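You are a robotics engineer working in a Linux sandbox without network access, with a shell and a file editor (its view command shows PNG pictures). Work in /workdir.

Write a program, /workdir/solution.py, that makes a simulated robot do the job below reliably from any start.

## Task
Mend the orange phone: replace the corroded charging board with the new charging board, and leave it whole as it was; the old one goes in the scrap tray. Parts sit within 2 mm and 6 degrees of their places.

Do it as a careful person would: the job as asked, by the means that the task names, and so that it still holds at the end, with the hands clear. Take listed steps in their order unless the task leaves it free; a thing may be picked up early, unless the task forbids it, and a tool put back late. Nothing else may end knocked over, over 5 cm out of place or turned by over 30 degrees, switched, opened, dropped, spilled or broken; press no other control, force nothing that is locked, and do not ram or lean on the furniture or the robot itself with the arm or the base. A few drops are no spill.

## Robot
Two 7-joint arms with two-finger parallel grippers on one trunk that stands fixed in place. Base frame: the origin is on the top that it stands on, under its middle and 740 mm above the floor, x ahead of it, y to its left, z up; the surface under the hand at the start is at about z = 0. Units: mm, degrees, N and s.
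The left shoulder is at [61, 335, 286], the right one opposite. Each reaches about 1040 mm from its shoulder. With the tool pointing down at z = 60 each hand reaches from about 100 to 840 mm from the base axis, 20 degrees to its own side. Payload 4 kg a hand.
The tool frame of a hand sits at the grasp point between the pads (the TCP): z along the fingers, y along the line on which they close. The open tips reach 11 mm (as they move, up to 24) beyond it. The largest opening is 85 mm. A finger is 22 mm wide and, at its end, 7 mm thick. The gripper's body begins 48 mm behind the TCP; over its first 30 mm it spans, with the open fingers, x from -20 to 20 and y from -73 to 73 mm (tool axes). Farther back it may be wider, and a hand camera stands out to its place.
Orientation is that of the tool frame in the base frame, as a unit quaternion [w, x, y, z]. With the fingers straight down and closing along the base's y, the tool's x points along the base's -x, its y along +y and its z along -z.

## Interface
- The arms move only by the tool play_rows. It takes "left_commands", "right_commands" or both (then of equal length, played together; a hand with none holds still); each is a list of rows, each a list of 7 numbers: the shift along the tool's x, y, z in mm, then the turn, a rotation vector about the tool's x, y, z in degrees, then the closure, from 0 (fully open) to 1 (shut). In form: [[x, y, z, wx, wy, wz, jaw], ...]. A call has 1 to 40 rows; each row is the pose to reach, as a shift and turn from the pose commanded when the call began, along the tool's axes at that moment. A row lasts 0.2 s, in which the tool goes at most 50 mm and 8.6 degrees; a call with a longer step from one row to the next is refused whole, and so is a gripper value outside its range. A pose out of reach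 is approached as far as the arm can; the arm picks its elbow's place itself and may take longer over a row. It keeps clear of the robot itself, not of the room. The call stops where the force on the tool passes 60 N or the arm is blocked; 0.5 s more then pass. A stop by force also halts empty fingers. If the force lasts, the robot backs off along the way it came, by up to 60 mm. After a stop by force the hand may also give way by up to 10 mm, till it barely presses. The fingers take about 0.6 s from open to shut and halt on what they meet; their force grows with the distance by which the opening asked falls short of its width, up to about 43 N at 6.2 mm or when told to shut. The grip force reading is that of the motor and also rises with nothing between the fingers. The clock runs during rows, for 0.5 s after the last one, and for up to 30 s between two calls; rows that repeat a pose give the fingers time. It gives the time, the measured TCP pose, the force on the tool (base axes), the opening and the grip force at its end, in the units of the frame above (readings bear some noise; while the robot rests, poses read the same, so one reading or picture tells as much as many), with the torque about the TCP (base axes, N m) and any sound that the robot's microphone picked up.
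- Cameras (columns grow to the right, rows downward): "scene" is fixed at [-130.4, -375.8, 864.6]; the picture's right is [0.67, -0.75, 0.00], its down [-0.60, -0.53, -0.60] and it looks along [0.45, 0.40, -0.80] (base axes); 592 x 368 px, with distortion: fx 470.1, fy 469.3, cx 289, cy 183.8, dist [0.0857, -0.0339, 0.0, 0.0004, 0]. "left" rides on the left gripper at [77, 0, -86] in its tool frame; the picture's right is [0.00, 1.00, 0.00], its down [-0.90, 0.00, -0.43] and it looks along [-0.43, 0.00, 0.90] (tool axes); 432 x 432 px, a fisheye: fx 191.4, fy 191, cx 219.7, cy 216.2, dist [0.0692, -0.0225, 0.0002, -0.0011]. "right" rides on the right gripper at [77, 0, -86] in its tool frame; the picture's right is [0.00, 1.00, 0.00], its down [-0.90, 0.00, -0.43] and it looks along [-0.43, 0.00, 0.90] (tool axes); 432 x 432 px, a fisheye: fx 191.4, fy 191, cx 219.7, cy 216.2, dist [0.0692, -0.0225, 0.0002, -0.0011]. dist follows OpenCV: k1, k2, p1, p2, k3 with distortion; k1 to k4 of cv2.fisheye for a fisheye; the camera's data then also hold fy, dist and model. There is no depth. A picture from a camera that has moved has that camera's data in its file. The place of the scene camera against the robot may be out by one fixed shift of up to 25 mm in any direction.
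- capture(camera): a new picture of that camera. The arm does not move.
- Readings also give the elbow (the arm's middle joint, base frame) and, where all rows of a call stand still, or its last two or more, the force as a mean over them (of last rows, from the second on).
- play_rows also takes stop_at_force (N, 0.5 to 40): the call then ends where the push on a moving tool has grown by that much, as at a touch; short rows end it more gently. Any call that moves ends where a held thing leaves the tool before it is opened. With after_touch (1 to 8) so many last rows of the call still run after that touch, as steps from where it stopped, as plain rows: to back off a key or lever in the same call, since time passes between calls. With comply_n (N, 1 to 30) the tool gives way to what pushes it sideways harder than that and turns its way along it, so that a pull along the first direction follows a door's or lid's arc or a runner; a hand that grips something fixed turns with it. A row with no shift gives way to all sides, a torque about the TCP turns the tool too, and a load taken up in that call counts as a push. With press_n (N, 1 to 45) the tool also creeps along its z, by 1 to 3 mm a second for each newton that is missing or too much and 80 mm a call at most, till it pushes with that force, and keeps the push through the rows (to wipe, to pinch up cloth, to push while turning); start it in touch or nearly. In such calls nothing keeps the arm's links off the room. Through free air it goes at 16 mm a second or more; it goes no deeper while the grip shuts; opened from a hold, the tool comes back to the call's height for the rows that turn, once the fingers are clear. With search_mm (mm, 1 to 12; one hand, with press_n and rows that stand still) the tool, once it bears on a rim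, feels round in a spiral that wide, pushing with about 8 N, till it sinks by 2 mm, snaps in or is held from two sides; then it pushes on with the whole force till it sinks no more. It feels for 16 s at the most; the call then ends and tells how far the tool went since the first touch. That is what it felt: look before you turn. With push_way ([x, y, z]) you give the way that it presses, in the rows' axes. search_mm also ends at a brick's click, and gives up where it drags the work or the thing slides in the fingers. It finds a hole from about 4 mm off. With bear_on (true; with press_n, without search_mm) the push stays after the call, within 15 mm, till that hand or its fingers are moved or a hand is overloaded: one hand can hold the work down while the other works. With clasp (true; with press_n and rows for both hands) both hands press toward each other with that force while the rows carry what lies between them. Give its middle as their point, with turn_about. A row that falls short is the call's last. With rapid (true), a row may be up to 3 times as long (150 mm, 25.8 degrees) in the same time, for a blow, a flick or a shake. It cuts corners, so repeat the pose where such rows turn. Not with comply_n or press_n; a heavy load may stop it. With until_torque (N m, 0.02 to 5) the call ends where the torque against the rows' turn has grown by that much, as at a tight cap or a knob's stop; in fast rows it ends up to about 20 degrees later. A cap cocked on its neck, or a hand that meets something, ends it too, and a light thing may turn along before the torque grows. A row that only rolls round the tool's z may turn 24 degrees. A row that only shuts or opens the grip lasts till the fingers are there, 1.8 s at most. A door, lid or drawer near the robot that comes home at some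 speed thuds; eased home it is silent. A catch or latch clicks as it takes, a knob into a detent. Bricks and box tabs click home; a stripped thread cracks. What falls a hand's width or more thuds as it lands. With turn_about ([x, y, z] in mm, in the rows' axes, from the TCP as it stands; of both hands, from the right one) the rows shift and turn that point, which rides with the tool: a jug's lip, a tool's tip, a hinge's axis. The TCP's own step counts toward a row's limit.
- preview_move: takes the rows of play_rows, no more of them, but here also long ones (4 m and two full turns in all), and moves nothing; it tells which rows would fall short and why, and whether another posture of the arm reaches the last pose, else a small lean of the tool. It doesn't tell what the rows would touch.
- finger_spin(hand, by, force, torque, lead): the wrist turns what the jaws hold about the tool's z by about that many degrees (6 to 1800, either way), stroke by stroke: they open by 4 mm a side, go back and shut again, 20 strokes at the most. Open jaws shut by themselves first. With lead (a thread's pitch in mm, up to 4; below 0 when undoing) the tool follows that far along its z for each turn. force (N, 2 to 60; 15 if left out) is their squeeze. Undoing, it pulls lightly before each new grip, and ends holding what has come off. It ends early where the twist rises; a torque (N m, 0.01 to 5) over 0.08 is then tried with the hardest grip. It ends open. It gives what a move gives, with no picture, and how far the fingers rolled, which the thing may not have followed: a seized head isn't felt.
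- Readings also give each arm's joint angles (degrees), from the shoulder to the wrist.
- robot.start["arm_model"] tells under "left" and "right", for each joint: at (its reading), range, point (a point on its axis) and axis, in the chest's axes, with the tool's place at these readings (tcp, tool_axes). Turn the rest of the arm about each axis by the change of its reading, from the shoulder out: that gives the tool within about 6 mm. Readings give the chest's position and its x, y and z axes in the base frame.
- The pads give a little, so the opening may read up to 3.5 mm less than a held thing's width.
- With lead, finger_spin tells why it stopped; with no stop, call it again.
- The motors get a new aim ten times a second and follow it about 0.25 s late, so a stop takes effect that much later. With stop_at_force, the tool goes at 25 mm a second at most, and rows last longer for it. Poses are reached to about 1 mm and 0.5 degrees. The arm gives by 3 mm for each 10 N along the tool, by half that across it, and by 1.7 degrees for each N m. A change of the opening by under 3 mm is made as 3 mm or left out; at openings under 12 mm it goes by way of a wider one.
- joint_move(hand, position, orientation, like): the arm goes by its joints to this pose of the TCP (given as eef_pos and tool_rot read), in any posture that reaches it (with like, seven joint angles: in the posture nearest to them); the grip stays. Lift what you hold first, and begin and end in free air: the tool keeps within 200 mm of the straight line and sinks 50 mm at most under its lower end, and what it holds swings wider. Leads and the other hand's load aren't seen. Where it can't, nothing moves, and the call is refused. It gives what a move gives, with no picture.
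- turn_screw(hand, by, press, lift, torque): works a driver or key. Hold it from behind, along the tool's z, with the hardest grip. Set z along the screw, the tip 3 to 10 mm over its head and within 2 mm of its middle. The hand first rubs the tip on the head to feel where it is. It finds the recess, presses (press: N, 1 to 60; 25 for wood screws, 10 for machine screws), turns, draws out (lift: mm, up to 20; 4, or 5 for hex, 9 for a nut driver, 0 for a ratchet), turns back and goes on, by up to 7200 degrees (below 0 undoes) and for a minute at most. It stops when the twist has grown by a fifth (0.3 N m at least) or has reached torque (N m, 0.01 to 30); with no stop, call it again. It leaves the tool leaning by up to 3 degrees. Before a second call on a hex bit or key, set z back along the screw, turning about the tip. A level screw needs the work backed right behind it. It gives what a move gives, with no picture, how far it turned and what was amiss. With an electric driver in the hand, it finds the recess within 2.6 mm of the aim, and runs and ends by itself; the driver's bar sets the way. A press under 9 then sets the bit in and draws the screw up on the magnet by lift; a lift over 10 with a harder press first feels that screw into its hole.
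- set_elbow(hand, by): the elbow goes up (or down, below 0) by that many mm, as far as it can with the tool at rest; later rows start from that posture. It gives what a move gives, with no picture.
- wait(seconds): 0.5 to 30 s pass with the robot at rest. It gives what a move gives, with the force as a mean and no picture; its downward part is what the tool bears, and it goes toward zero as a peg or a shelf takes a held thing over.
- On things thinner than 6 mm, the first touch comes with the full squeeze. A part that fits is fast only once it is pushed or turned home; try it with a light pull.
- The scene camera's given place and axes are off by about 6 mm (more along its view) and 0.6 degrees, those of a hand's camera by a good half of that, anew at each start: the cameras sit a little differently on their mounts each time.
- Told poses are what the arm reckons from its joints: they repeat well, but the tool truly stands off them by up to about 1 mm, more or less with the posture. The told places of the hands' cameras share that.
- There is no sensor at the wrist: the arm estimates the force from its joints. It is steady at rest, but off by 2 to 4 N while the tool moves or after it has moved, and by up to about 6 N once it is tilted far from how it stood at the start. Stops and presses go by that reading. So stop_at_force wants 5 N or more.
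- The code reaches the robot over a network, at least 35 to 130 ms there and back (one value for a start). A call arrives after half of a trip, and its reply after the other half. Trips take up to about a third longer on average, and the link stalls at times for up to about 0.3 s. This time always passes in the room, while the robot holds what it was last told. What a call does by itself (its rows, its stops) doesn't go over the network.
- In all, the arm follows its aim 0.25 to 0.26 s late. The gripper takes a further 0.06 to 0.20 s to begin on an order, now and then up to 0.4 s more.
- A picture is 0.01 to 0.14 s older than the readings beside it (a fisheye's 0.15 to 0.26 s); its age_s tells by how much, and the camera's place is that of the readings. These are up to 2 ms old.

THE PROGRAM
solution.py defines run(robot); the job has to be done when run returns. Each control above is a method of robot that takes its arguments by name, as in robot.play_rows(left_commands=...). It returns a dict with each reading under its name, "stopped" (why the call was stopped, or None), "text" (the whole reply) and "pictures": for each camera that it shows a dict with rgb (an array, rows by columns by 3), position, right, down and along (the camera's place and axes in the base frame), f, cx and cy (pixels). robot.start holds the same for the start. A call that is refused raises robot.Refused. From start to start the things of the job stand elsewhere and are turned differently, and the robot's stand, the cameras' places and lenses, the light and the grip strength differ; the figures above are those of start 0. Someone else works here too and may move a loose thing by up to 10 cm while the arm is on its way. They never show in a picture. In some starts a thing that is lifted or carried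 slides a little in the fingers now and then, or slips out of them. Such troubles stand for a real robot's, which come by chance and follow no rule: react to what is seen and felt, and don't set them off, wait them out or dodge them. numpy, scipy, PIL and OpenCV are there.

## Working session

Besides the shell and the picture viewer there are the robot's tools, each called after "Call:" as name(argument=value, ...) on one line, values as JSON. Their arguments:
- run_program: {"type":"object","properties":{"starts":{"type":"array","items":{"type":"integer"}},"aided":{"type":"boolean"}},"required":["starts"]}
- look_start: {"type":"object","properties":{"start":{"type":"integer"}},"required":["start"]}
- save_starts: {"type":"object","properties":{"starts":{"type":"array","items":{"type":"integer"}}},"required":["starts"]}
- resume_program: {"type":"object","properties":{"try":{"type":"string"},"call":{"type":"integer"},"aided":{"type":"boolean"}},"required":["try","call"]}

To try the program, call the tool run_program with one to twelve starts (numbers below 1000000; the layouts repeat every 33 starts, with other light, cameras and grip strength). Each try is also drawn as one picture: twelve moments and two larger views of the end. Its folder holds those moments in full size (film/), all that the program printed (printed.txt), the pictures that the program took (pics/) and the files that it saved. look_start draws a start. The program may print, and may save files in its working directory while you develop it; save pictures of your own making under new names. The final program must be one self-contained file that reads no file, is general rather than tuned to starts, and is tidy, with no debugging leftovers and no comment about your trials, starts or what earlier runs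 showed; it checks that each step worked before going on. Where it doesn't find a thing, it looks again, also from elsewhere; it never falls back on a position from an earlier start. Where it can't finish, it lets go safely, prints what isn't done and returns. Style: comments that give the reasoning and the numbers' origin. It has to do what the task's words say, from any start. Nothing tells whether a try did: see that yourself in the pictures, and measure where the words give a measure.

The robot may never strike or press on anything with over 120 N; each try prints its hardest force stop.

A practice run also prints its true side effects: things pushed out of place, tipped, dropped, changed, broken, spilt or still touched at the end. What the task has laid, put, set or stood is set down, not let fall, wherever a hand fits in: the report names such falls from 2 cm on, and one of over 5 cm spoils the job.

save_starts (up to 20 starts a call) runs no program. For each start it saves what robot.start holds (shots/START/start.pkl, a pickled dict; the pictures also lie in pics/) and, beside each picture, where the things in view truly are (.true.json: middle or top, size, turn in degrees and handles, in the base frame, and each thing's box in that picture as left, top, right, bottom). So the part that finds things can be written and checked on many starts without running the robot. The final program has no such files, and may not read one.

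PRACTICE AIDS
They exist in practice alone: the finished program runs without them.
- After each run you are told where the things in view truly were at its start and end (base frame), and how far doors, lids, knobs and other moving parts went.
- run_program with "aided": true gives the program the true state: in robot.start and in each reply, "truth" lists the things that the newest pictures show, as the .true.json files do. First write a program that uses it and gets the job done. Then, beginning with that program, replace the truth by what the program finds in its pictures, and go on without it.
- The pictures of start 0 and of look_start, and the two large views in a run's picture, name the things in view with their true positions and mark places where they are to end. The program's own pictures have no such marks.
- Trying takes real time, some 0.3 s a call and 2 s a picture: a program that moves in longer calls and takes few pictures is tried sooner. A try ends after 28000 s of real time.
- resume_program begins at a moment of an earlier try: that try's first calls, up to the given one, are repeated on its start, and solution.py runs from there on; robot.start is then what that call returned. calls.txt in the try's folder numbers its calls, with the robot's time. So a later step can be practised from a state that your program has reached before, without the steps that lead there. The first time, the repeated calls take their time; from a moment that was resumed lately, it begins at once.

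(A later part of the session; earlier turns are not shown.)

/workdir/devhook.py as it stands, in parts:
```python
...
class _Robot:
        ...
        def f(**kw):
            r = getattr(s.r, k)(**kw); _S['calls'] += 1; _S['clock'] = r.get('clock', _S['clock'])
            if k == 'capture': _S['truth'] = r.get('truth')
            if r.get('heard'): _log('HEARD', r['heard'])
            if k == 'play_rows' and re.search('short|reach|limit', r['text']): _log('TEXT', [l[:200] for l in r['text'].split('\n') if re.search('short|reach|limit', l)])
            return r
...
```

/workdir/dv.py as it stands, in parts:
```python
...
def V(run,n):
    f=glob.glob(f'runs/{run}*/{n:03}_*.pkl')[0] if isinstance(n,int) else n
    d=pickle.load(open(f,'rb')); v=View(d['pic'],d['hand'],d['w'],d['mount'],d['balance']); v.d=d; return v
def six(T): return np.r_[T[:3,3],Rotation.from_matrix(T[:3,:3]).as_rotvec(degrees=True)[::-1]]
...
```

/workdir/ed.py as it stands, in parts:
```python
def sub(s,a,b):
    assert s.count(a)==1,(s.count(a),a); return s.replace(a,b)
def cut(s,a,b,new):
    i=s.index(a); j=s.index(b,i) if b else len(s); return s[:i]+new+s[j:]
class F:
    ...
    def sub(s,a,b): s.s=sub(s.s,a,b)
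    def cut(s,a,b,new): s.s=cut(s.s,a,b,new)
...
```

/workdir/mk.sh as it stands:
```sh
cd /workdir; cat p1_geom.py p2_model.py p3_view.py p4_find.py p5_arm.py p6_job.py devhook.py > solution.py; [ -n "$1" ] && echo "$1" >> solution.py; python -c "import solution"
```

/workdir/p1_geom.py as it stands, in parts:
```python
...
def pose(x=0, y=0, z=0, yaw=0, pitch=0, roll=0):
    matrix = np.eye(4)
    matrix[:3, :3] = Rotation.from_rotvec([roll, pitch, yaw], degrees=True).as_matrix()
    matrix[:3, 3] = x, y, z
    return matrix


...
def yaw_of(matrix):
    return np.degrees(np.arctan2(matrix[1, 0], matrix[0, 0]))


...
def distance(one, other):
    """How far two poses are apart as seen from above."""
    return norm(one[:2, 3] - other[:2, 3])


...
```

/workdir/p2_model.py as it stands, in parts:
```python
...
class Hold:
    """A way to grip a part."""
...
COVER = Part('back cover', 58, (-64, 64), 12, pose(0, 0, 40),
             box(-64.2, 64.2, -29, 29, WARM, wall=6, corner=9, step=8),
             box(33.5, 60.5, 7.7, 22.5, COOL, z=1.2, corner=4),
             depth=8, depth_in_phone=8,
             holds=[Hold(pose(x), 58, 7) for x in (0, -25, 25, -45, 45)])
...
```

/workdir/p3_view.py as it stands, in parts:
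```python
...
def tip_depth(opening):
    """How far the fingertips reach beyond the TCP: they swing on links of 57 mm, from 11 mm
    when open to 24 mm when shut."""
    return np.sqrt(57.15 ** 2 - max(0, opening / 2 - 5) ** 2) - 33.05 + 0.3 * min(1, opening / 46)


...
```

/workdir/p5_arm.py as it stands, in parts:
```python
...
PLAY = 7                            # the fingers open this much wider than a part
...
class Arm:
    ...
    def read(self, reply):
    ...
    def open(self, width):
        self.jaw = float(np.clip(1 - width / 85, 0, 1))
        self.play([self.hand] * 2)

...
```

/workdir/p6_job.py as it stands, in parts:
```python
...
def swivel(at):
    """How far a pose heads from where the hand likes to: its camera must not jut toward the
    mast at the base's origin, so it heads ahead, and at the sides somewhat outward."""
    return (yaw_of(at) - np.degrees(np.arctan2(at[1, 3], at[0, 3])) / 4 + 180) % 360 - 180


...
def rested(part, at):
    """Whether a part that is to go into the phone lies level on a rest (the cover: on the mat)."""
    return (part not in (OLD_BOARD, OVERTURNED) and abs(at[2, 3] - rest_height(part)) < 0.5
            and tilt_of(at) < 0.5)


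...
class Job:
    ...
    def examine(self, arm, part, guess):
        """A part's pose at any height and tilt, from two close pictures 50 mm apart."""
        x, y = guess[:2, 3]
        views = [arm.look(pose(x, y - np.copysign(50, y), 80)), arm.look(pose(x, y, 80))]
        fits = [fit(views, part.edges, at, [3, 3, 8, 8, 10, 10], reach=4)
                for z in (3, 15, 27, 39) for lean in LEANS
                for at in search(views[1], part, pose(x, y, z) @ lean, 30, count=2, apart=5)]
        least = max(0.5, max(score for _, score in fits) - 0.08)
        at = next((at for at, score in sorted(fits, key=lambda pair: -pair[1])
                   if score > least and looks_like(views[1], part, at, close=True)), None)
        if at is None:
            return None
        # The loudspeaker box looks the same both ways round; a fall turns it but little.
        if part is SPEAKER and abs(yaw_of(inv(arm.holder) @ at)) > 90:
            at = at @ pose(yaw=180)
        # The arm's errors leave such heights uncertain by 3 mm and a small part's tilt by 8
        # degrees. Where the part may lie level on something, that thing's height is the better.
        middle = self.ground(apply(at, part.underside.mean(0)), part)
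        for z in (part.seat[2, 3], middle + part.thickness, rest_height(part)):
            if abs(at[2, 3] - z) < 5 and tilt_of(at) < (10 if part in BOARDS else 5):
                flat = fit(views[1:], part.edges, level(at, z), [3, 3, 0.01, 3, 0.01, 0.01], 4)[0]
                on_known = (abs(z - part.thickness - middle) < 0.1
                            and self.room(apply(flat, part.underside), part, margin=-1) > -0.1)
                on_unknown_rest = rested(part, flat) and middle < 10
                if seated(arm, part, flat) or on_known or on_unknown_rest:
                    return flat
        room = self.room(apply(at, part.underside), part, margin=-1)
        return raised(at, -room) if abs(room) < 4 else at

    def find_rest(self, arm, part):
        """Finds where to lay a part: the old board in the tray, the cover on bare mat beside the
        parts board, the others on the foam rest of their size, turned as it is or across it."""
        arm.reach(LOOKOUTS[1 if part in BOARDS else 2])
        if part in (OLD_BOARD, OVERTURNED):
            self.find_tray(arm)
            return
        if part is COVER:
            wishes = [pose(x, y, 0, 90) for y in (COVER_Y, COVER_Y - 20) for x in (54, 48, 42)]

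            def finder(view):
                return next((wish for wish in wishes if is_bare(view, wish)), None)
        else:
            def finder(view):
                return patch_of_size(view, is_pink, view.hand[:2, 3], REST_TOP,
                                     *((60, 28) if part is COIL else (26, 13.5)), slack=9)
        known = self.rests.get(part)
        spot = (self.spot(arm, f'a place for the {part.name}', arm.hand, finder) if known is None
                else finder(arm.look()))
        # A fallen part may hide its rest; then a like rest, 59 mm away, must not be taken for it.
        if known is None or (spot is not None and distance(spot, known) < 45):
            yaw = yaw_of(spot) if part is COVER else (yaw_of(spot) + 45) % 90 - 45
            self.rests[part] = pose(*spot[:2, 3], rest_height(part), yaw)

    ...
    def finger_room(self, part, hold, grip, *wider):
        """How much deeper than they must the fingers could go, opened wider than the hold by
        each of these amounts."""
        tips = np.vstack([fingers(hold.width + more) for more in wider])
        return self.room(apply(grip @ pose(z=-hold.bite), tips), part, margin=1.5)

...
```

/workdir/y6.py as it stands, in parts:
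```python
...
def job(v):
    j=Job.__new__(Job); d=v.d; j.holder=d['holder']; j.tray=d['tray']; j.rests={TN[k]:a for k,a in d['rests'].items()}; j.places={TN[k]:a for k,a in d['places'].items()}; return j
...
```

```bash
cd /workdir && sed -n 291,560p p6_job.py; cat devhook.py
```

```text
            along = apply(inv(way), body)
            rear = along[along[:, 0] < along[:, 0].min() + 2].mean(0)
            start = facing(way @ pose(*rear + [-6, 0, part.thickness - 1]) @ corner_first(15)
                           @ pose(z=tip_depth(6)))
            tips = apply(start, fingers(6))
            for length in range(0, 100, 10):
                shift = way[:3, 0] * length
                x, y = at[:2, 3] + shift[:2]    # neither to the mast nor to the leaflet
                if (self.room(tips + shift, part) < -1.5 or np.hypot(x, y) < 100 or x > 265
                        or self.room(body + shift, part) < min(0, self.room(body, part)) - 2):
                    break
                if length >= 20:
                    room = self.grips_with_room(part, pose(*shift) @ at)[0][0]
                    plans.append((min(room, -1), -length, start, way[:3, 0]))
        if not plans:
            return False
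        _, length, start, direction = sorted(plans, key=lambda plan: plan[:2])[-1 - choice % len(plans)]
        arm.open(6)
        arm.approach(start, 40, part.thickness + 4)
        arm.feel(pose(*direction * (6 - length)) @ arm.hand, force=15)    # the tips rub, too
        arm.move(pose(*direction * -4) @ arm.hand)
        return True

    @staticmethod
    def close_on(arm, part, at, hold, grip):
        """Closes the fingers, which centre the part between them and square it."""
        arm.heard = ''
        if part is COVER:       # its clips may take more of a pull than a light pinch holds
            arm.open(0)
        else:
            arm.pinch(hold.width)
        if abs(arm.opening - hold.width) > 1.2:
            raise Trouble(f'the fingers closed to {arm.opening} mm')
        spot = inv(grip) @ at @ hold.spot
        spot[:3, 3] = (inv(arm.hand) @ at @ hold.spot)[:3, 3] * [1, 0, 1]
        arm.grasp, arm.held_width = spot @ inv(hold.spot), hold.width

    @staticmethod
    def lift(arm):
        """Lifts the held part by more than the pins are long."""
        if arm.feel(raised(arm.hand, 9)):
            raise Stuck("it doesn't come free")

    @staticmethod
    def gauge(arm, part, spread):
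        """Measures how the part sits between the fingers."""
        view = arm.look()
        at, score = fit([view], part.marks, arm.hand @ arm.grasp, spread, reach=4)
        if score < 0.4:
            raise Trouble("it isn't seen between the fingers")
        arm.grasp = inv(arm.hand) @ at

    # -------------------------------------------------------------- carrying and letting go

    def carry(self, arm, part, goal):
        """Takes the held part to over a pose, slowly and no higher than the things on the way
        ask for: should it slip, it falls a short way and stays near. A part held askew is
        levelled and turned as far as the hand can follow."""
        attitude = pose(pitch=np.clip(pitch_of(inv(arm.grasp)), -20, 20))
        grasp = attitude @ arm.grasp
        end = level(goal @ inv(level(grasp)))
        excess = swivel(end) - np.clip(swivel(end), -90, 90)
        end = level(goal @ pose(yaw=-excess) @ inv(level(grasp)))
        if part is COVER:       # farther out than its place, the upper arm meets the trunk
            end[1, 3] = min(end[1, 3], COVER_Y + 3)
        # The part gets 3 mm more room than the fingers, in case it slides down in them.
        load = np.vstack([apply(raised(grasp, -3), part.underside),
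                          apply(attitude, fingers(arm.opening))])
        first, last = (np.r_[at[:2, 3], 0, yaw_of(at)] for at in (arm.hand, end))
        stations, path = [first, last], []
        # Lengthwise, the coil plate would just fit into the gap between the holder and the
        # parts board, where no finger gets at it. So it goes over that gap crosswise.
        if part is COIL and abs(last - first)[1] > 60:
            stations[1:1] = [np.r_[at[:3], np.copysign(75, first[3] + 30)] for at in stations]
        for one, other in zip(stations, stations[1:]):
            count = int(max(norm((other - one)[:2]) / 10, abs(other - one)[3] / 7)) + 2
            path += [pose(*numbers) for numbers in np.linspace(one, other, count)]
        # Parts on rests reach 17 mm, and not all of those are known.
        heights = [(self.ground(apply(at, load), part, margin=10).clip(17) - load[:, 2]).max()
                   for at in path]
        path = [raised(at, max(heights[max(0, k - 1):k + 2]) + 4) @ attitude
                for k, at in enumerate(path)]
        arm.move(raised(arm.hand, max(0, path[0][2, 3] - arm.hand[2, 3])), *path, step=12)

    @staticmethod
    def lower(arm, z):
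        """Goes down till the held part, whose top would then be at that height, or a fingertip
        touches."""
        if not arm.feel(raised(arm.hand, z - (arm.hand @ arm.grasp)[2, 3] - 6)):
            raise Trouble('nothing is felt where it was to lie')

    def release(self, arm, part, place):
        self.places[part], arm.grasp = place, None
        arm.open(arm.opening + PLAY)
        arm.rise()

    def lay_down(self, arm, part):
        """Sets the held part on its rest, or the old board in the tray."""
        if part in (OLD_BOARD, OVERTURNED):
            for _ in range(3):
                goal = pose(*self.tray[:2, 3], TRAY_FLOOR + part.thickness, yaw_of(arm.grasp))
                self.carry(arm, part, goal)
                # The tray is loose. If it is still there, all within its rim shows red.
                view = arm.look()
                border = apply(self.tray, box(-50, 50, -35, 35, ANY)[None, :, :3])
                if is_red(view.colours(border))[view.sees(border)].mean() > 0.8:
                    break
                self.find_tray(arm)
        else:
            goal = self.rests[part]
        self.carry(arm, part, goal)
        self.lower(arm, goal[2, 3])
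        self.release(arm, part, level(arm.hand @ arm.grasp, goal[2, 3]))

    def insert(self, arm, part):
        """Lowers the held part onto its pins. Where it stops on top of them, it is lifted,
        measured anew and tried a little to each side."""
        seat = arm.holder @ part.seat
        self.carry(arm, part, seat)
        for x, y in ((0, 0), (0, 0), (1.2, 0), (-1.2, 0), (0, 1.2), (0, -1.2)):
            # A part that slides in the fingers goes down; one picture can't tell that from a shift.
            self.gauge(arm, part, [0.3, 0.15, 4, 0.3, 0.5, 0.2])
            hover = level(seat @ pose(x, y) @ inv(arm.grasp), arm.hand[2, 3])
            arm.settle(hover)
            self.lower(arm, seat[2, 3])
            if (arm.hand @ arm.grasp)[2, 3] < seat[2, 3] + 3.8:
                self.release(arm, part, seat)
                return
            arm.move(hover, step=4)
        self.lay_down(arm, part)

    def let_go(self, arm, part):
        """Frees the hand after trouble; a part that it still holds is set down where it is."""
        if arm.grasp is not None and arm.opening > arm.held_width - 1.5:
            with suppress(Trouble):
                arm.feel(raised(arm.hand, -60))
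        place = self.places.pop(part, None) if arm.grasp is None else arm.hand @ arm.grasp
        # A part's place in the phone is known well; elsewhere it is better measured afresh.
        if place is not None and seated(arm, part, place):
            self.places[part] = level(place, part.seat[2, 3])
        else:
            self.places.pop(part, None)
        arm.grasp = None
        with suppress(Trouble):
            arm.open(arm.opening + PLAY)
            arm.rise()

    def bring(self, part, arrived, deliver):
        """Looks at a part, and takes it on until a look shows it where it belongs. A part that
        has fallen is first laid down properly: a grip on it isn't good enough for the pins."""
        failures = stuck = 0
        for _ in range(ATTEMPTS):
            arm = self.call(part)
            at = self.locate(arm, part)
            if arrived(arm, at):
                return
            if rested(part, at) and part is not COVER and (
                    part not in self.rests or distance(at, self.rests[part]) > 30):
                self.rests[part] = at       # its rest is new to the robot or has been moved
            usual = Hold(pose(), part.width, part.depth - 3), at @ pose(z=tip_depth(part.width))
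            ready = seated(arm, part, at) or (rested(part, at) and abs(swivel(at)) < 95
                                              and self.finger_room(part, *usual, PLAY) > 0)
            try:
                if ready and failures % 3 < 2:
                    self.pick(arm, part, at)
                    failures = 0
                    deliver(arm, part)
                    continue
                self.find_rest(arm, part)
                self.retrieve(arm, part, at, failures)
                failures = 0
                self.lay_down(arm, part)
            except Trouble as trouble:
                print(f'{part.name}: {trouble}')
                failures += arm.grasp is None
                stuck += isinstance(trouble, Stuck)
                self.let_go(arm, part)
                if stuck == 3:
                    break
                continue
            if self.fitted:     # the fall may have upset the last part that was put in
                self.put_in(self.fitted.pop())
        raise Trouble(f"the {part.name} doesn't get to its place")

    # -------------------------------------------------------------- the steps

    def take_out(self, part):
        self.find_rest(self.call(part), part)
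        self.bring(part, lambda _, at: rested(part, at) and distance(at, self.rests[part]) < 8,
                   self.lay_down)

    def scrap(self, _):
        def arrived(arm, at):
            if at[2, 3] > TRAY_RIM / 2:
                return False
            self.find_tray(arm)
            return within(self.tray, 56, 41, at[:3, 3])
        self.find_rest(self.call(OLD_BOARD), OLD_BOARD)
        for part in (OLD_BOARD, OVERTURNED, OLD_BOARD):      # a fall may turn it over
            with suppress(Lost):
                self.bring(part, arrived, self.lay_down)
                self.places[OLD_BOARD] = self.places.pop(part)
                return
        raise Lost("the corroded board can't be found")

    def put_in(self, part):
        self.bring(part, lambda arm, at: seated(arm, part, at), self.insert)
        self.fitted.append(part)

    def press_home(self, part):
        """Presses on the cover's middle with shut fingers, some 5 N more with each 2 mm that
        the arm gives, till the clips snap. Push fits take 45 N at most."""
        arm = self.call(part)
        arm.open(0)
        arm.reach(arm.holder @ part.seat @ pose(z=tip_depth(0) + 6))
        if not arm.feel(raised(arm.hand, -12)):
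            raise Trouble("the cover isn't felt")
        for _ in range(14):
            if 'snap' not in arm.heard and arm.force[2] < 50:
                arm.move(raised(arm.hand, -2), step=1.1)
        arm.move(raised(arm.hand, 45), step=10)
        arm.open(85)
        if 'snap' not in arm.heard or not seated(arm, part, self.locate(arm, part)):
            raise Trouble("the cover's clips don't snap in")


def run(robot):
    job = Job(robot)
    steps = [('take off', job.take_out, COVER),
             ('take out', job.take_out, COIL),
             ('take out', job.take_out, SPEAKER),
             ('scrap', job.scrap, OLD_BOARD),
             ('put in', job.put_in, NEW_BOARD),
             ('put back', job.put_in, SPEAKER),
             ('put back', job.put_in, COIL),
             ('put back', job.put_in, COVER),
             ('press home', job.press_home, COVER)]
    try:
        while steps:
            _, step, part = steps[0]
            step(part)
            steps.pop(0)
        print('The phone is mended.')
    except Trouble as trouble:
        print(f'Stopped: {trouble}. Not done: '
              + ', '.join(f'{words} the {part.name}' for words, _, part in steps))
    for arm in (job.left, job.right):
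        if arm.at_work:
            with suppress(Trouble):
                if arm.grasp is not None:
                    job.let_go(arm, part)
                arm.park()


# ---- DEV HOOK
import re, pickle as _pk, sys as _sys, traceback as _tb
np.set_printoptions(precision=1, suppress=True, linewidth=200)
_S = dict(n=0, clock=0, truth=None, calls=0)
_TN = {COVER: 'oran', COIL: 'coil', SPEAKER: 'loud', OLD_BOARD: 'corr', NEW_BOARD: 'new ', OVERTURNED: 'corr'}
def _six(T): return np.r_[T[:3, 3], Rotation.from_matrix(T[:3, :3]).as_rotvec(degrees=True)[::-1]]
def _log(*a): print(f"[{_S['calls']} {_S['clock']:.0f}]", *a)
def _true(part, T=None):
    return ''.join(f"T({t['centre'][0]:.0f},{t['centre'][1]:.0f},{t['centre'][2]:.0f} y{t['yaw'] + 90:.0f} t{t['tilt']:.0f})" for t in (T or _S['truth'] or []) if t['name'][:4] == _TN[part] and 'centre' in t)
class _Robot:
    def __init__(s, r): s.r = r; s.start = r.start; s.Refused = r.Refused
    def __getattr__(s, k):
        def f(**kw):
            r = getattr(s.r, k)(**kw); _S['calls'] += 1; _S['clock'] = r.get('clock', _S['clock'])
            if k == 'capture': _S['truth'] = r.get('truth')
            if r.get('heard'): _log('HEARD', r['heard'])
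            if k == 'play_rows' and re.search('short|reach|limit', r['text']): _log('TEXT', [l[:200] for l in r['text'].split('\n') if re.search('short|reach|limit', l)])
            return r
        return f
_look = Arm.look
def _look2(self, *g):
    v = _look(self, *g); _S['n'] += 1; who = _sys._getframe(1).f_code.co_name; j = _S['job']
    _pk.dump(dict(pic=v.picture, hand=v.hand, w=v.opening, mount=self.mount, balance=self.balance, holder=self.holder, grasp=self.grasp, truth=_S['truth'], calls=_S['calls'],
                  tray=j.tray, rests={_TN[p]: a for p, a in j.rests.items()}, places={_TN[p]: a for p, a in j.places.items()}), open(f"{_S['n']:03}_{who.strip('<>')}.pkl", 'wb'))
    return v
Arm.look = _look2
_fit = fit
def fit(views, edges, guess, spread, reach=3):
    at, sc = _fit(views, edges, guess, spread, reach); who = _sys._getframe(1).f_code.co_name
    if who in ('confirm', 'gauge', 'pick'): _log(f"   {who} #{_S['n']} score {sc:.2f} d", _six(inv(guess) @ at))
    return at, sc
def _wrap(cls, name, after=None, before=None):
    f = getattr(cls, name); static = isinstance(cls.__dict__[name], staticmethod)
    def g(*a, **k):
        if before: before(*a)
        r = f(*a, **k)
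        if after: after(r, *a)
        return r
    setattr(cls, name, staticmethod(g) if static else g)
_wrap(Job, '__init__', lambda r, s, *a: _S.update(job=s))
_wrap(Arm, 'feel', lambda r, s, g, *a: _log(f'   feel {r}', _six(s.hand), 'left', norm(gap(s.hand, g)[0]).round(1), 'F', np.array(s.force)))
_wrap(Job, 'locate', lambda r, s, arm, part: _log('LOC', part.name, _six(r), _true(part), *(('seat', _six(inv(arm.holder @ part.seat) @ r)[:4]) if seated(arm, part, r) else ())))
_wrap(Job, 'examine', lambda r, s, arm, part, g: _log(f"   examine #{_S['n']}", part.name, _six(g), None if r is None else _six(r)))
_wrap(Job, 'pick', lambda r, s, arm, part, at: _log('PICK', part.name, _six(arm.grasp), 'w', arm.opening, 'depth', round(arm.grasp[2, 3] + tip_depth(arm.held_width), 1)))
def _ret(s, arm, part, at, f):
    G = s.grips_with_room(part, at); H = [e for e in G if e[0] >= -2] or G; r, h, g = H[f % len(H)]
    _log('TRY', f, 'at', _six(at).round(), f"#{_S['n']}", f'{len(H)} best {G[0][0]} use {r} w{h.width:.0f}', _six(h.spot)[:2].round(), _six(g)[3:].round())
_wrap(Job, 'retrieve', lambda r, s, arm, part, *a: _log('GOT', arm.held_width), _ret)
_wrap(Job, 'shove', lambda r, s, arm, part, *a: _log('SHOVE', r, _six(arm.hand).round()))
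_wrap(Job, 'survey', lambda r, s, arm: _log('SURVEY', arm.side, _six(arm.holder), arm.mount))
_wrap(Job, 'find_rest', lambda r, s, arm, part: _log('REST', part.name, _six(s.rests.get(part, s.tray))[:4]))
INJECT = 0; SEED = 0; MOST = 2; SPAN = (0.1, 1)
_move = Arm.move; _done = {}
def _move2(self, *goals, step=40):
    fr = _sys._getframe(1)
    if INJECT and fr.f_code.co_name == 'carry' and len(goals) > 6:
        part = fr.f_locals['part']; key = (part, _sys._getframe(2).f_code.co_name == 'insert')
        rng = _S.setdefault('rng', np.random.default_rng(int(abs(_S['seed']) * 10) + SEED))
        if _done.get(key, 0) < MOST and rng.random() < INJECT.get(_TN[part], 0):
            _done[key] = _done.get(key, 0) + 1
            rows = [row for a, b in zip((self.hand, *goals), goals) for row in line(a, b, step)]
            k = max(1, int(rng.uniform(*SPAN) * len(rows))); [self.play(rows[:k][i:i + 40]) for i in range(0, k, 40)]; j = self.jaw; g, self.grasp = self.grasp, None
            self.jaw = 1 - (self.opening + 5) / 85; self.play((rows[k:] + 2 * rows[-1:])[:2]); self.jaw = j; self.play([self.hand] * 3); self.grasp = g
            T = [_true(part, self.robot.capture(camera=c).get('truth')) for c in (self.side, 'scene')]
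            _log('DROP', part.name, rows[k - 1][:3, 3].round(), T[0] or T[1])
            raise Trouble('injected')
    _move(self, *goals, step=step)
Arm.move = _move2
_run = run
def run(robot):
    _S['seed'] = robot.start['left_eef_pos'][0] + robot.start['right_eef_pos'][1]
    try: _run(_Robot(robot))
    except Exception: print(_tb.format_exc()[-700:])
    _log('END'); print('\n' * 3000)
```

```bash
cd /workdir && cat rec.py rep.py trk.py dv.py y6.py ed.py exp.sh last.sh; ls runs | tail -20
```

```text
import glob,sys,re
tot=ok=0
for d in sorted(glob.glob(f'runs/{sys.argv[1]}_*')):
    L=[l.rstrip() for l in open(d+'/printed.txt') if l.strip()]; eps=[]; true=''
    for l in L:
        m=re.match(r'\[(\d+) \d+\] (.*)',l); b=re.sub(r'\s+',' ',(m[2] if m else l).strip()).replace('. ',' ').replace('.]',']').replace('[ ','[')
        if b.startswith('DROP') or 'left the tool' in b: eps.append([f'@{m[1] if m else ""} '+(b[5:] if m else 'SLIP '+b[:12])])
        elif b.startswith('LOC'): true=''.join(re.findall(r'T\(.*?\)',b))
        elif not m and 'injected' in b or 'is mended' in b: pass
        elif not m or b.startswith(('TRY','GOT','SHOVE')):
            if not eps: eps.append(['-'])
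            if b.startswith('TRY'): b='\n        '+b[4:]+' '+true
            eps[-1].append(re.sub(r'^[a-z ]+: ','',b).split(' Not done')[0].replace('the fingers ','').replace('it had to be pushed to where there is more room','')[:200])
    good=any('is mended' in l for l in L); print('==',d[5:],'OK' if good else 'FAIL',L[-1],len(eps),'drops')
    for k,e in enumerate(eps):
        n=sum('\n' in x for x in e); last=k==len(eps)-1 and not good; tot+=1; ok+=not last
        if last or n>int(sys.argv[2] if len(sys.argv)>2 else 1):
            t=' '.join(e).split('\n'); print('   ','\n'.join(t[:6]+(['        ...'+t[-1][-90:]] if len(t)>6 else [])))
print(ok,'of',tot)
import glob,sys,re,numpy as np
def nums(t): return [float(x) for x in re.findall(r'-?\d+\.?\d*',t)]
for d in sorted(glob.glob(f'runs/{sys.argv[1]}_*')):
    L=[l.rstrip() for l in open(d+'/printed.txt') if l.strip()]; out=[]; cur=''
    for l in L:
        m=re.match(r'\[\d+ \d+\] (.*)',l)
        if not m:
            if 'is mended' not in l and 'injected' not in l: out.append(l.split('. Not done')[0][:150])
            continue
        b=m[1].strip()
        if b.startswith('PICK'): cur=b[5:16]
        if b.startswith(('confirm','gauge')):
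            sc=float(b.split('score')[1].split()[0]); v=np.abs(nums(b.split(' d ')[1]))
            if sc<0.66 or v[:2].max()>1.6 or v[2]>1.9 or v[3:].max()>2.5: out.append(b+' '+cur)
        if b.startswith('examine') and (b.endswith('None') or 'new' not in b or any('DROP new' in o for o in out)): out.append(re.sub(r'\[.*?\]','',b,1))
        if b.startswith('LOC') and 'seat' in b and np.abs(nums(b.split('seat')[1])[:2]).max()>1.15: out.append(l)
        if b.startswith('HEARD') and not re.search('pop|snap',b): out.append(l)
    print('==',d[5:],'OK' if any('is mended' in l for l in L) else 'FAIL',L[-1]); 
    for o in out[:int(sys.argv[2]) if len(sys.argv)>2 else 14]: print('   ',re.sub(r'\s+',' ',o))
import pickle,glob,sys,numpy as np
last={}
for f in sorted(glob.glob(f'runs/{sys.argv[1]}/*.pkl')):
    d=pickle.load(open(f,'rb'))
    for t in d['truth'] or []:
        if 'centre' in t and any(k in t['name'] for k in sys.argv[2:]):
            key=t['name']+('P' if t['name']=='parts board' and t['centre'][1]<0 else ''); c=np.r_[t['centre'],t['yaw']+90,t['tilt']]
            if key not in last or np.abs(c-last[key]).max()>2.5: print(f.split('/')[-1],d['calls'],key,c.round()); last[key]=c
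import pickle,glob,sys
exec(''.join(open(f).read() for f in ['p1_geom.py','p2_model.py','p3_view.py','p4_find.py','p5_arm.py','p6_job.py']))
np.set_printoptions(precision=1,suppress=True,linewidth=170)
from mont import mont
def V(run,n):
    f=glob.glob(f'runs/{run}*/{n:03}_*.pkl')[0] if isinstance(n,int) else n
    d=pickle.load(open(f,'rb')); v=View(d['pic'],d['hand'],d['w'],d['mount'],d['balance']); v.d=d; return v
def six(T): return np.r_[T[:3,3],Rotation.from_matrix(T[:3,:3]).as_rotvec(degrees=True)[::-1]]
def plan(v,at,half,sc): return np.ascontiguousarray(v.plan(at,half,sc)[0][::-1,::-1,::-1].clip(0,255).astype(np.uint8))
def draw(v,edges,at,half=35,sc=6):
    im=plan(v,at,half,sc)
    P=apply(at,silhouette(v,edges,at)); ok=v.sees(P); e=apply(inv(at),v.camera[:3,3]); Q=apply(inv(at),P); Q=e+(Q-e)*(e[2]/(e[2]-Q[:,2]))[:,None]
    for q,k in zip(Q,ok): cv2.circle(im,(int(round((half-q[1])*sc)),int(round((half-q[0])*sc))),1,(0,255,0) if k else (0,0,255),-1)
    return im
from dv import *
import time
class A:
    def __init__(s,vs): s.vs=list(vs); s.holder=vs[0].d['holder']
    def look(s,g=None): return s.vs.pop(0)
TN={'oran':COVER,'coil':COIL,'loud':SPEAKER,'corr':OLD_BOARD,'new ':NEW_BOARD}
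def job(v):
    j=Job.__new__(Job); d=v.d; j.holder=d['holder']; j.tray=d['tray']; j.rests={TN[k]:a for k,a in d['rests'].items()}; j.places={TN[k]:a for k,a in d['places'].items()}; return j
def ex(run,n,key,part=None):
    vs=[V(run,n-1),V(run,n)]; t=time.time(); r=job(vs[1]).examine(A(vs),part or TN[key],vs[1].hand)
    T=[(t['centre'],t['yaw']+90,t['tilt']) for t in vs[1].d['truth'] if t['name'][:4]==key]
    print(run,n,None if r is None else (six(r),round(tilt_of(r))),T,round(time.time()-t,1),'s')
if __name__=='__main__':
    ex('042_start43',21,'coil'); ex('042_start43',25,'coil'); ex('042_start43',10,'oran'); ex('042_start48',85,'corr'); ex('042_start48',89,'corr'); ex('042_start45',25,'corr'); ex('042_start44',46,'new ');ex('042_start44',29,'loud')
def sub(s,a,b):
    assert s.count(a)==1,(s.count(a),a); return s.replace(a,b)
def cut(s,a,b,new):
    i=s.index(a); j=s.index(b,i) if b else len(s); return s[:i]+new+s[j:]
class F:
    def __init__(s,f): s.f=f
    def __enter__(s): s.s=open(s.f).read(); return s
    def sub(s,a,b): s.s=sub(s.s,a,b)
    def cut(s,a,b,new): s.s=cut(s.s,a,b,new)
    def __exit__(s,t,*a):
        if t is None: open(s.f,'w').write(s.s)
cd /workdir; cat p1_geom.py p2_model.py p3_view.py p4_find.py p5_arm.py p6_job.py exphook.py $1 > solution.py; python -c "import solution"
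d=$(ls -d /workdir/runs/* | tail -1); grep -v '^$' $d/printed.txt | cut -c1-${1:-200}; tail -1 $d/calls.txt; echo $d
045_start43
046_start43
047_start43
048_start43
048_start44
048_start46
048_start49
049_start46
050_start46
051_start46
052_start46
053_start46
054_start46
055_start46
056_start46
057_start46
058_start43
058_start50
058_start51
058_start52
```

```bash
cd /workdir && python rec.py 058 0 | cut -c1-260; grep -v '^$' runs/058_start43/printed.txt | grep -n -i "cover" | cut -c1-200 | head -30
```

```text
== 058_start43 OK [449 905] END 7 drops
    @53 coil plate [178 11 64] T(178,10,38 y71 t0) 
        0 at [178 11 39 71 1 0] #14 20 best 0 use 0 w48 [0 0] [70 13 -9] T(178,10,38 y71 t0)
    @ SLIP coil plate:  
        0 at [178 9 39 70 1 1] #19 20 best 0 use 0 w48 [0 0] [70 13 -9] T(178,9,38 y71 t0) GOT 47.98272776248604
    @104 coil plate [171 151 47] T(174,155,14 y75 t0) 
        0 at [174 155 15 75 0 -0] #47 20 best 0 use 0 w48 [0 0] [74 13 -10] T(174,155,14 y75 t0) GOT 47.99999999999095
    @244 coil plate [173 151 48] T(175,156,14 y67 t0) 
        0 at [174 156 15 67 0 0] #51 20 best 0 use 0 w48 [0 0] [67 13 -9] T(175,156,14 y67 t0) GOT 47.999999998644384
    @288 coil plate [178 10 64] T(179,11,38 y70 t0) 
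        0 at [178 11 40 70 1 2] #58 20 best 0 use 0 w48 [0 0] [70 13 -9] T(179,11,38 y70 t0) GOT 47.97258562357297
    @ SLIP coil plate:  
        0 at [175 127 12 74 -7 10] #62 18 best 0 use 0 w48 [0 0] [75 13 -10] T(175,127,10 y75 t11) GOT 47.903422580909
    @360 coil plate [178 106 51] T(176,103,12 y74 t2) 
        0 at [54 165 12 90 0 -0] #73 3 best 0 use 0 w58 [25 0] [90 0 0] T(54,165,6 y90 t0) it is out of the arm's reach
== 058_start50 FAIL [575 1221] END 4 drops
    @52 coil plate [178 48 64] T(176,64,21 y90 t28) 
        0 at [177 65 22 88 21 -22] #15 18 best 0 use 0 w48 [0 0] [90 12 -12] T(176,64,21 y90 t28) GOT 47.999993052499775
    @78 coil plate [168 132 44] T(170,150,14 y76 t0) 
        0 at [170 151 15 76 0 -0] #19 20 best 0 use 0 w48 [0 0] [75 13 -10] T(170,150,14 y76 t0) closed to 45.2 mm 
        1 at [170 151 15 76 0 -0] #23 20 best 0 use 0 w48 [-18 0] [75 13 -10] T(170,150,14 y76 t0) GOT 47.999999999884906
    @121 coil plate [162 133 44] T(172,150,14 y59 t0) 
        0 at [172 150 15 60 0 -0] #27 20 best 0 use 0 w48 [0 0] [59 14 -8] T(172,150,14 y59 t0) GOT 47.99999999984241
    @282 coil plate [179 100 60] T(178,94,9 y76 t4) closed to 45.6 mm closed to 43.3 mm 
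        2 at [181 95 15 75 -0 -0] #63 18 best 0 use 0 w48 [18 0] [74 13 -10] T(178,95,9 y76 t4) GOT 47.99999999737555 closed to 44.1 mm closed to 43.3 mm 
        2 at [180 95 15 72 -0 -0] #72 18 best 0 use 0 w48 [18 0] [71 13 -9] T(178,95,9 y73 t4) GOT 47.999999996990496 closed to 44.5 mm closed to 43.3 mm 
        2 at [180 95 15 71 -0 -0] #81 18 best 0 use 0 w48 [18 0] [70 13 -9] T(178,94,9 y73 t4) GOT 47.99999999642606 closed to 46.0 mm closed to 45.6 mm 
        2 at [182 94 15 73 -0 -0] #90 18 best 0 use 0 w48 [18 0] [73 13 -10] T(180,94,9 y74 t4) GOT 47.99999999736347 closed to 44.8 mm closed to 43.3 mm 
        2 at [179 96 9 73 4 -3] #99 18 best 0 use 0 w48 [18 0] [73 13 -10] T(179,95,9 y73 t4) GOT 47.99996683837138 nothing is felt where it was to lie Stopped: the coil plate doesn't get to its place
== 058_start51 OK [509 1000] END 7 drops
    @52 coil plate [178 -31 64] T(178,-25,38 y75 t0) 
        0 at [178 -26 39 75 0 0] #14 20 best 0 use 0 w48 [0 0] [74 13 -10] T(178,-25,38 y75 t0) GOT 47.999999996181806
    @81 coil plate [174 63 47] T(175,73,10 y76 t11) 
        0 at [174 73 11 76 -6 10] #19 18 best 0 use 0 w48 [0 0] [76 13 -10] T(175,73,10 y76 t11) GOT 47.89115501054119
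    @111 coil plate [172 91 49] T(175,93,13 y31 t13) 
        0 at [175 92 14 30 -3 12] #23 13 best 0 use 0 w47 [-34 0] [31 15 -4] T(175,93,13 y31 t13) closed to 44.8 mm 
        1 at [175 78 11 26 -3 12] #27 10 best 0 use 0 w48 [-18 0] [28 17 8] T(176,79,10 y27 t13) GOT 48.0
    @ SLIP coil plate:  
        0 at [175 75 11 30 -3 12] #31 10 best 0 use 0 w48 [0 0] [32 17 6] T(174,76,10 y31 t12) GOT 48.0
    @320 coil plate [177 110 42] T(178,106,14 y75 t0) 
        0 at [178 106 15 74 0 -0] #60 20 best 0 use 0 w48 [0 0] [74 13 -10] T(178,106,14 y75 t0) GOT 47.999999999368015
    @369 coil plate [178 110 42] T(178,110,14 y63 t0) 
        0 at [178 109 15 62 0 0] #67 20 best 0 use 0 w48 [0 0] [62 13 -8] T(178,110,14 y63 t0) GOT 47.99999999951794
    @419 coil plate [177 111 42] T(177,111,14 y65 t0) 
        0 at [177 110 15 65 0 -0] #74 20 best 0 use 0 w48 [0 0] [65 13 -9] T(177,111,14 y65 t0) GOT 47.999999999957886
== 058_start52 FAIL [554 1251] END 7 drops
    @54 coil plate [178 -40 64] T(177,-33,38 y75 t0) 
        0 at [177 -32 39 75 -0 0] #14 20 best 0 use 0 w48 [0 0] [74 13 -10] T(177,-33,38 y75 t0) GOT 47.9999999968715
    @83 coil plate [171 110 47] T(174,115,14 y65 t0) 
        0 at [173 115 15 65 -0 -0] #42 20 best 0 use 0 w48 [0 0] [64 13 -8] T(174,115,14 y65 t0) GOT 47.9999999966453
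    @222 coil plate [170 109 48] T(175,114,14 y51 t0) 
        0 at [175 114 15 52 0 0] #46 20 best 0 use 0 w48 [0 0] [51 14 -7] T(175,114,14 y51 t0) GOT 47.99999999944345
    @274 coil plate [179 36 59] T(180,37,9 y77 t4) closed to 45.5 mm closed to 45.1 mm 
        2 at [182 38 10 79 3 -4] #59 18 best 0 use 0 w48 [18 0] [78 13 -10] T(182,37,9 y79 t4) GOT 47.99453027106032
    @ SLIP coil plate:  
        0 at [176 38 9 77 3 -4] #63 18 best 0 use 0 w48 [0 0] [77 13 -10] T(177,38,9 y77 t4) GOT 47.99380270398327
    @ SLIP coil plate:  
        0 at [183 35 19 75 14 -11] #67 18 best 0 use 0 w48 [0 0] [75 13 -10] T(183,35,18 y75 t15) GOT 47.99990615275013 
        0 at [182 37 10 74 3 -4] #73 16 best 0 use 0 w48 [0 0] [74 13 -10] T(182,37,10 y75 t4) GOT 47.98923367712932 nothing is felt where it was to lie closed to 45.1 mm closed to 45.5 mm 
        2 at [182 39 9 77 3 -4] #83 18 best 0 use 0 w48 [18 0] [76 13 -10] T(182,38,9 y77 t4) GOT 47.9921580424136
    @ SLIP coil plate:  
        0 at [179 35 18 75 10 -12] #87 17 best 0 use 0 w48 [0 0] [76 13 -10] T(180,35,18 y76 t14) GOT 47.911670316593245 closed to 45.5 mm closed to 45.5 mm 
        2 at [185 38 15 74 -0 -0] #96 18 best 0 use 0 w48 [18 0] [73 13 -10] T(184,37,9 y75 t4) GOT 47.999999995532086 Stopped: the coil plate doesn't get to its place
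23 of 25
2:[16 32] REST back cover [ 54. 165.  12.  90.]
4:[18 35] LOC back cover [186.5  10.4  40.2  -0.1   0.   -0. ] T(187,10,34 y0 t0) seat [-0.2 -0.1 -0.  -0.1]
7:[27 49] PICK back cover [  0.2   0.  -11.2   0.   -0.   -0. ] w 58.1 depth 7.9
10:[34 67] LOC back cover [ 53.9 165.4  12.   89.8   0.   -0. ] T(54,165,6 y90 t0)
139:[398 806] LOC back cover [ 53.8 165.3  12.   89.7   0.   -0. ] T(54,165,6 y90 t0)
140:[400 810] REST back cover [ 54. 165.  12.  90.]
143:back cover: it is out of the arm's reach
144:[411 828]    examine #76 back cover [ 53.3 165.1  10.9  90.    1.8   0.2] [ 52.8 165.6  12.   89.1  -0.   -0. ]
145:[411 828] LOC back cover [ 52.8 165.6  12.   89.1  -0.   -0. ] T(54,165,6 y90 t0)
149:[425 859] PICK back cover [  0.2  -0.  -11.   -0.    0.1  -0. ] w 58.1 depth 8.1
153:[434 877] LOC back cover [186.4  10.9  40.2  -0.    0.    0. ] T(187,10,36 y0 t0) seat [-0.3  0.4  0.  -0. ]
157:[447 895] LOC back cover [186.4  10.3  40.2  -0.1   0.    0. ] T(187,10,34 y0 t0) seat [-0.3 -0.1  0.  -0.1]
```

```bash
cd /workdir && cat > y7.py <<'E'
from y6 import *
v=V('058_start43',72); j=job(v)
print({p.name:six(a) for p,a in j.rests.items()}); print({p.name:six(a) for p,a in j.places.items()})
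part=COVER; at=pose(53.8,165.3,12,89.7)
usual = Hold(pose(), part.width, part.depth - 3), at @ pose(z=tip_depth(part.width))
print(j.finger_room(part,*usual,PLAY), swivel(at))
E
python y7.py; grep -v '^$' runs/058_start50/printed.txt | sed -n '/\[282 /,$p' | cut -c1-170 | head -50
```

```text
{'back cover': array([ 54., 165.,  12.,  90.,   0.,   0.]), 'coil plate': array([176.9, 103.6,  14.7,  75.2,  -0. ,   0. ]), 'loudspeaker box': array([206.8, 239.5,  17. ,   0. ,   0. ,   0. ]), 'new board': array([  90.6, -157.7,   14. ,    0.5,    0. ,   -0. ])}
{'corroded board': array([ 244.5, -115.4,    5. ,   -0.3,   -0. ,   -0. ]), 'new board': array([142.4,  10. ,  33. ,   0.2,   0. ,  -0. ]), 'loudspeaker box': array([141.7,  11. ,  37.2,   0.1,  -0. ,  -0. ]), 'coil plate': array([178.1,  10.8,  38.9,   0.2,  -0. ,  -0. ])}
-4.232236873837024 71.7071136879162
[282 552] DROP coil plate [179. 100.  60.] T(178,94,9 y76 t4)
coil plate: injected
[290 564]    examine #56 coil plate [178.1  95.   10.4  75.5   2.6  -1.8] [179.7  94.9  14.7  73.1  -0.   -0. ]
[290 564] LOC coil plate [179.7  94.9  14.7  73.1  -0.   -0. ] T(178,94,9 y76 t4)
[296 586]    feel False [179.9  94.   27.9  73.2   0.   -0.4] left 0.8 F [1.2 1.4 2.3]
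coil plate: the fingers closed to 45.6 mm
[307 602]    examine #59 coil plate [177.8  95.1  10.8  75.3   1.5  -3.2] [180.2  95.   14.7  74.5  -0.   -0. ]
[307 602] LOC coil plate [180.2  95.   14.7  74.5  -0.   -0. ] T(178,95,9 y76 t4)
[311 621]    feel False [180.1  94.9  28.2  74.5  -0.2   0.1] left 0.2 F [-0.8  0.3  2.1]
coil plate: the fingers closed to 43.3 mm
[322 638]    examine #62 coil plate [178.3  95.6  10.5  76.1   1.6  -3.4] [180.5  95.3  14.7  74.8  -0.   -0. ]
[322 638] LOC coil plate [180.5  95.3  14.7  74.8  -0.   -0. ] T(178,95,9 y76 t4)
[324 650] REST coil plate [179.7  94.9  14.7  73.1]
[324 650] TRY 2 at [181.  95.  15.  75.  -0.  -0.] #63 18 best 0 use 0 w48 [18.  0.] [ 74.  13. -10.]
[331 671]    feel False [182.7 105.2  27.2  74.1  12.8  -9.7] left 1.4 F [1.3 2.9 0.5]
[335 676]    feel False [182.  105.   35.6  74.1  12.7  -9.6] left 1.8 F [ 0.4  1.9 -1.7]
[335 676] GOT 47.99999999737555
[338 686]    feel True [182.8 105.   28.4  72.8  12.7  -9.2] left 6.1 F [-0.3  1.6  0.4]
[342 692]    confirm #64 score 1.00 d [ 0.2  0.2 -0.   0.  -0.   0. ]
[342 692] LOC loudspeaker box [142.6  10.9  36.9   0.   -0.    0. ] T(143,10,35 y0 t0) seat [ 0.7  0.5 -0.   0.1]
[344 695]    confirm #65 score 0.67 d [ 1.6 -0.8 -0.   0.4 -0.   0. ]
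[344 695] LOC coil plate [181.   96.5  14.7  73.5  -0.    0. ] T(180,94,9 y74 t4)
[348 702]    feel False [180.9  96.7  28.3  73.5   0.    0.2] left 0.1 F [-1.   1.1  4. ]
coil plate: the fingers closed to 44.1 mm
[359 718]    examine #68 coil plate [179.2  95.4  10.7  73.7   2.5  -2.4] [181.3  95.1  14.7  72.1  -0.   -0. ]
[359 718] LOC coil plate [181.3  95.1  14.7  72.1  -0.   -0. ] T(179,95,9 y74 t4)
[363 740]    feel False [181.3  95.4  28.4  72.    0.2   0.4] left 0.5 F [-0.1  1.8  2.5]
coil plate: the fingers closed to 43.3 mm
[374 757]    examine #71 coil plate [178.3  95.4  10.2  73.2   1.9  -3.2] [180.5  95.4  14.7  71.9  -0.   -0. ]
[374 757] LOC coil plate [180.5  95.4  14.7  71.9  -0.   -0. ] T(178,95,9 y73 t4)
[376 773] REST coil plate [179.7  94.9  14.7  73.1]
[376 773] TRY 2 at [180.  95.  15.  72.  -0.  -0.] #72 18 best 0 use 0 w48 [18.  0.] [71. 13. -9.]
[385 796]    feel False [183.7 104.6  27.   71.5  13.4  -9.3] left 1.2 F [0.4 0.9 4. ]
[390 803]    feel False [182.5 105.2  37.2  72.   13.3  -8.8] left 0.1 F [1.  2.2 0.2]
[390 803] GOT 47.999999996990496
[393 813]    feel True [183.1 104.8  28.5  72.3  12.9  -9.7] left 6.3 F [0.3 1.2 1.8]
[397 819]    confirm #73 score 1.00 d [ 0.  -0.2 -0.   0.3  0.  -0. ]
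[397 819] LOC loudspeaker box [142.6  10.7  36.9   0.3   0.   -0. ] T(143,10,35 y0 t0) seat [ 0.7  0.3 -0.   0.3]
[399 822]    confirm #74 score 0.65 d [ 0.8 -0.3 -0.  -0.3 -0.   0. ]
[399 822] LOC coil plate [180.7  95.7  14.7  72.5  -0.    0. ] T(180,94,9 y73 t4)
[404 830]    feel False [180.3  95.8  28.4  72.6   0.2   0.2] left 0.1 F [1.8 1.4 0.9]
coil plate: the fingers closed to 44.5 mm
[415 846]    examine #77 coil plate [179.   94.9  11.   73.1   1.8  -2.5] [181.   94.6  14.7  71.5  -0.   -0. ]
[415 846] LOC coil plate [181.   94.6  14.7  71.5  -0.   -0. ] T(179,94,9 y73 t4)
[419 866]    feel False [181.2  94.8  28.   71.8   0.2   0. ] left 0.7 F [2.2 1.9 1.3]
coil plate: the fingers closed to 43.3 mm
[430 882]    examine #80 coil plate [177.8  95.   10.6  72.5   2.1  -2.5] [179.9  94.7  14.7  70.8  -0.   -0. ]
[430 882] LOC coil plate [179.9  94.7  14.7  70.8  -0.   -0. ] T(178,94,9 y73 t4)
[432 896] REST coil plate [179.7  94.9  14.7  73.1]
[432 896] TRY 2 at [180.  95.  15.  71.  -0.  -0.] #81 18 best 0 use 0 w48 [18.  0.] [70. 13. -9.]
```

```bash
cd /workdir && grep -v '^$' runs/058_start52/printed.txt | sed -n '/\[274 /,$p' | cut -c1-190 | sed -n 10,44p; python - <<'E'
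import re
L=open('/workdir/runs/058_start52/calls.txt').read().split('\n')
for l in L[322:336]: print(l[:230])
E
```

```text
coil plate: the fingers closed to 45.1 mm
[312 623]    examine #58 coil plate [182.3  37.8  10.5  78.6   2.   -3. ] [181.9  37.8   9.6  78.6   3.2  -3.9]
[312 623] LOC coil plate [181.9  37.8   9.6  78.6   3.2  -3.9] T(182,37,9 y79 t4)
[314 637] REST coil plate [181.5  37.1  14.7  75.2]
[314 637] TRY 2 at [182.  38.  10.  79.   3.  -4.] #59 18 best 0 use 0 w48 [18.  0.] [ 78.  13. -10.]
[322 659]    feel True [184.   49.5  27.   78.   12.6 -10.3] left 8.3 F [-0.2 -0.8  0.2]
[328 667]    feel False [183.8  50.   37.   78.   12.7 -10.2] left 0.1 F [-1.1 -1.4 -2.6]
[328 667] GOT 47.99453027106032
coil plate: stopped in row 28 (right hand): the held thing left the tool; the commanded pose is now the measured one
[338 688]    examine #62 coil plate [177.1  38.5  11.7  76.5   1.9  -1. ] [176.4  38.4   9.5  77.3   3.1  -3.7]
[338 688] LOC coil plate [176.4  38.4   9.5  77.3   3.1  -3.7] T(177,38,9 y77 t4)
[340 703] REST coil plate [181.5  37.1  14.7  75.2]
[340 703] TRY 0 at [176.  38.   9.  77.   3.  -4.] #63 18 best 0 use 0 w48 [0. 0.] [ 77.  13. -10.]
[346 722]    feel True [174.9  32.2  29.2  76.9  12.7 -10.2] left 9.1 F [-0.5 -3.1 -0.7]
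[352 730]    feel False [177.1  33.   39.9  76.9  12.3  -9.8] left 1.1 F [-0.5 -2.5 -3.8]
[352 730] GOT 47.99380270398327
coil plate: stopped in row 26 (right hand): the held thing left the tool; the commanded pose is now the measured one
[362 752]    examine #66 coil plate [182.8  35.   18.7  74.7  12.4 -10.1] [183.1  35.1  18.8  75.1  14.  -11.1]
[362 752] LOC coil plate [183.1  35.1  18.8  75.1  14.  -11.1] T(183,35,18 y75 t15)
[364 768] REST coil plate [181.5  37.1  14.7  75.2]
[364 768] TRY 0 at [183.  35.  19.  75.  14. -11.] #67 18 best 0 use 0 w48 [0. 0.] [ 75.  13. -10.]
[369 786]    feel False [181.1  27.   30.8  75.2  13.  -10.1] left 0.8 F [-0.1 -2.6 -0.1]
[373 792]    feel False [181.4  27.1  38.9  75.3  13.   -9.6] left 2.5 F [-0.5 -1.8 -4.2]
[373 792] GOT 47.99990615275013
[376 802]    feel True [179.   26.3  31.5  75.2  -1.4   0.6] left 12.4 F [-0.6 -3.5  0.5]
[380 808]    confirm #68 score 1.00 d [-0.1 -0.1  0.   0.8  0.   0. ]
[380 808] LOC loudspeaker box [141.2 -40.   36.8   0.9   0.    0. ] T(142,-40,35 y0 t0) seat [-0.3 -0.3  0.   0.8]
[382 811]    confirm #69 score 0.55 d [ 2.  -0.9 -0.  -1.4 -0.  -0. ]
[388 822]    examine #72 coil plate [182.6  37.   11.1  74.2   1.8  -1.9] [182.1  37.   10.1  74.5   3.2  -4.1]
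[388 822] LOC coil plate [182.1  37.   10.1  74.5   3.2  -4.1] T(182,37,10 y75 t4)
[390 835] REST coil plate [181.5  37.1  14.7  75.2]
[390 835] TRY 0 at [182.  37.  10.  74.   3.  -4.] #73 16 best 0 use 0 w48 [0. 0.] [ 74.  13. -10.]
[397 856]    feel True [180.8  31.1  29.7  74.2  12.5  -9.9] left 9.2 F [-1.3 -2.8 -2.9]
[403 863]    feel False [182.5  33.2  39.6  74.1  12.8  -9.6] left 1.2 F [-1.8 -2.4 -2.7]
[403 863] GOT 47.98923367712932
323 659.9 s play_rows
324 660.9 s play_rows
325 661.9 s play_rows
326 663.1 s play_rows
327 665.7 s play_rows
328 666.9 s play_rows
329 668.7 s play_rows
330 674.5 s play_rows
331 675.8 s play_rows
332 677.2 s play_rows
333 678.6 s play_rows
334 678.7 s capture
335 686.4 s play_rows
336 686.5 s capture
```

```bash
cd /workdir && for s in 43 51; do grep -v '^$' runs/058_start$s/printed.txt | grep -B6 "left the tool" | cut -c1-190; echo; done
```

```text
coil plate: injected
[61 110]    examine #13 coil plate [178.4  10.5  38.9  70.6  -0.5  -1.1] [178.1  10.5  39.1  70.8   0.6   0.3]
[61 110] LOC coil plate [178.1  10.5  39.1  70.8   0.6   0.3] T(178,10,38 y71 t0)
[63 126] REST coil plate [176.9 160.4  14.7   0. ]
[63 126] TRY 0 at [178.  11.  39.  71.   1.   0.] #14 20 best 0 use 0 w48 [0. 0.] [70. 13. -9.]
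[69 145]    feel True [176.7   4.9  59.   70.5  12.6  -9.2] left 9.3 F [0.  0.1 2.6]
coil plate: stopped in row 10 (right hand): the held thing left the tool; the commanded pose is now the measured one
--
[296 591] LOC coil plate [178.5  11.4  39.6  70.3   1.3   1.6] T(179,11,38 y70 t0)
[298 606] REST coil plate [178.3 160.5  14.7   0. ]
[298 606] TRY 0 at [178.  11.  40.  70.   1.   2.] #58 20 best 0 use 0 w48 [0. 0.] [70. 13. -9.]
[308 630]    feel True [176.7   5.9  58.9  69.7  12.5  -9.3] left 9.3 F [ 1.7 -0.2  3.6]
[314 638]    feel False [176.6   6.2  69.9  69.9  12.9  -9.2] left 0.7 F [ 0.9 -1.1  0.2]
[314 638] GOT 47.97258562357297
coil plate: stopped in row 21 (right hand): the held thing left the tool; the commanded pose is now the measured one

[140 292] LOC coil plate [175.5  77.8  10.5  26.4  -2.6  12.4] T(176,79,10 y27 t13)
[142 304] REST coil plate [176.9 110.1  14.7   0. ]
[142 304] TRY 1 at [175.  78.  11.  26.  -3.  12.] #27 10 best 0 use 0 w48 [-18.   0.] [28. 17.  8.]
[150 325]    feel True [155.8  64.   28.   28.   17.3   7.7] left 8.7 F [-0.6 -1.8  1. ]
[155 332]    feel False [155.5  63.9  35.5  27.9  17.6   7.7] left 2.0 F [-0.6 -3.1 -0.9]
[155 332] GOT 48.0
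coil plate: stopped in row 5 (right hand): the held thing left the tool; the commanded pose is now the measured one
```

```bash
cd /workdir && python - <<'E'
from ed import *
with F('p6_job.py') as f:
    f.sub("on_unknown_rest = rested(part, flat) and middle < 10","on_unknown_rest = part not in self.rests and rested(part, flat) and middle < 10")
    f.cut("            if rested(part, at) and part is not COVER and (","            usual = Hold","""            if rested(part, at):
                self.rests.setdefault(part, at)     # the new board's rest is hidden under it
""")
    f.cut("        # A fallen part may hide its rest;","            yaw = yaw_of(spot) if part","""        # A part that has fallen beside its rest may hide it. Then a like rest, 59 mm away, must
        # not be taken for it.
        if known is None or (spot is not None and (
                distance(spot, known) < 45 or distance(self.places[part], known) > 45)):
""")
E
sh mk.sh "ATTEMPTS=20; SEED=3; MOST=1; INJECT={'oran':.35,'coil':.5,'loud':.5,'corr':.5,'new ':.5}"
```

```text
(no output)
```

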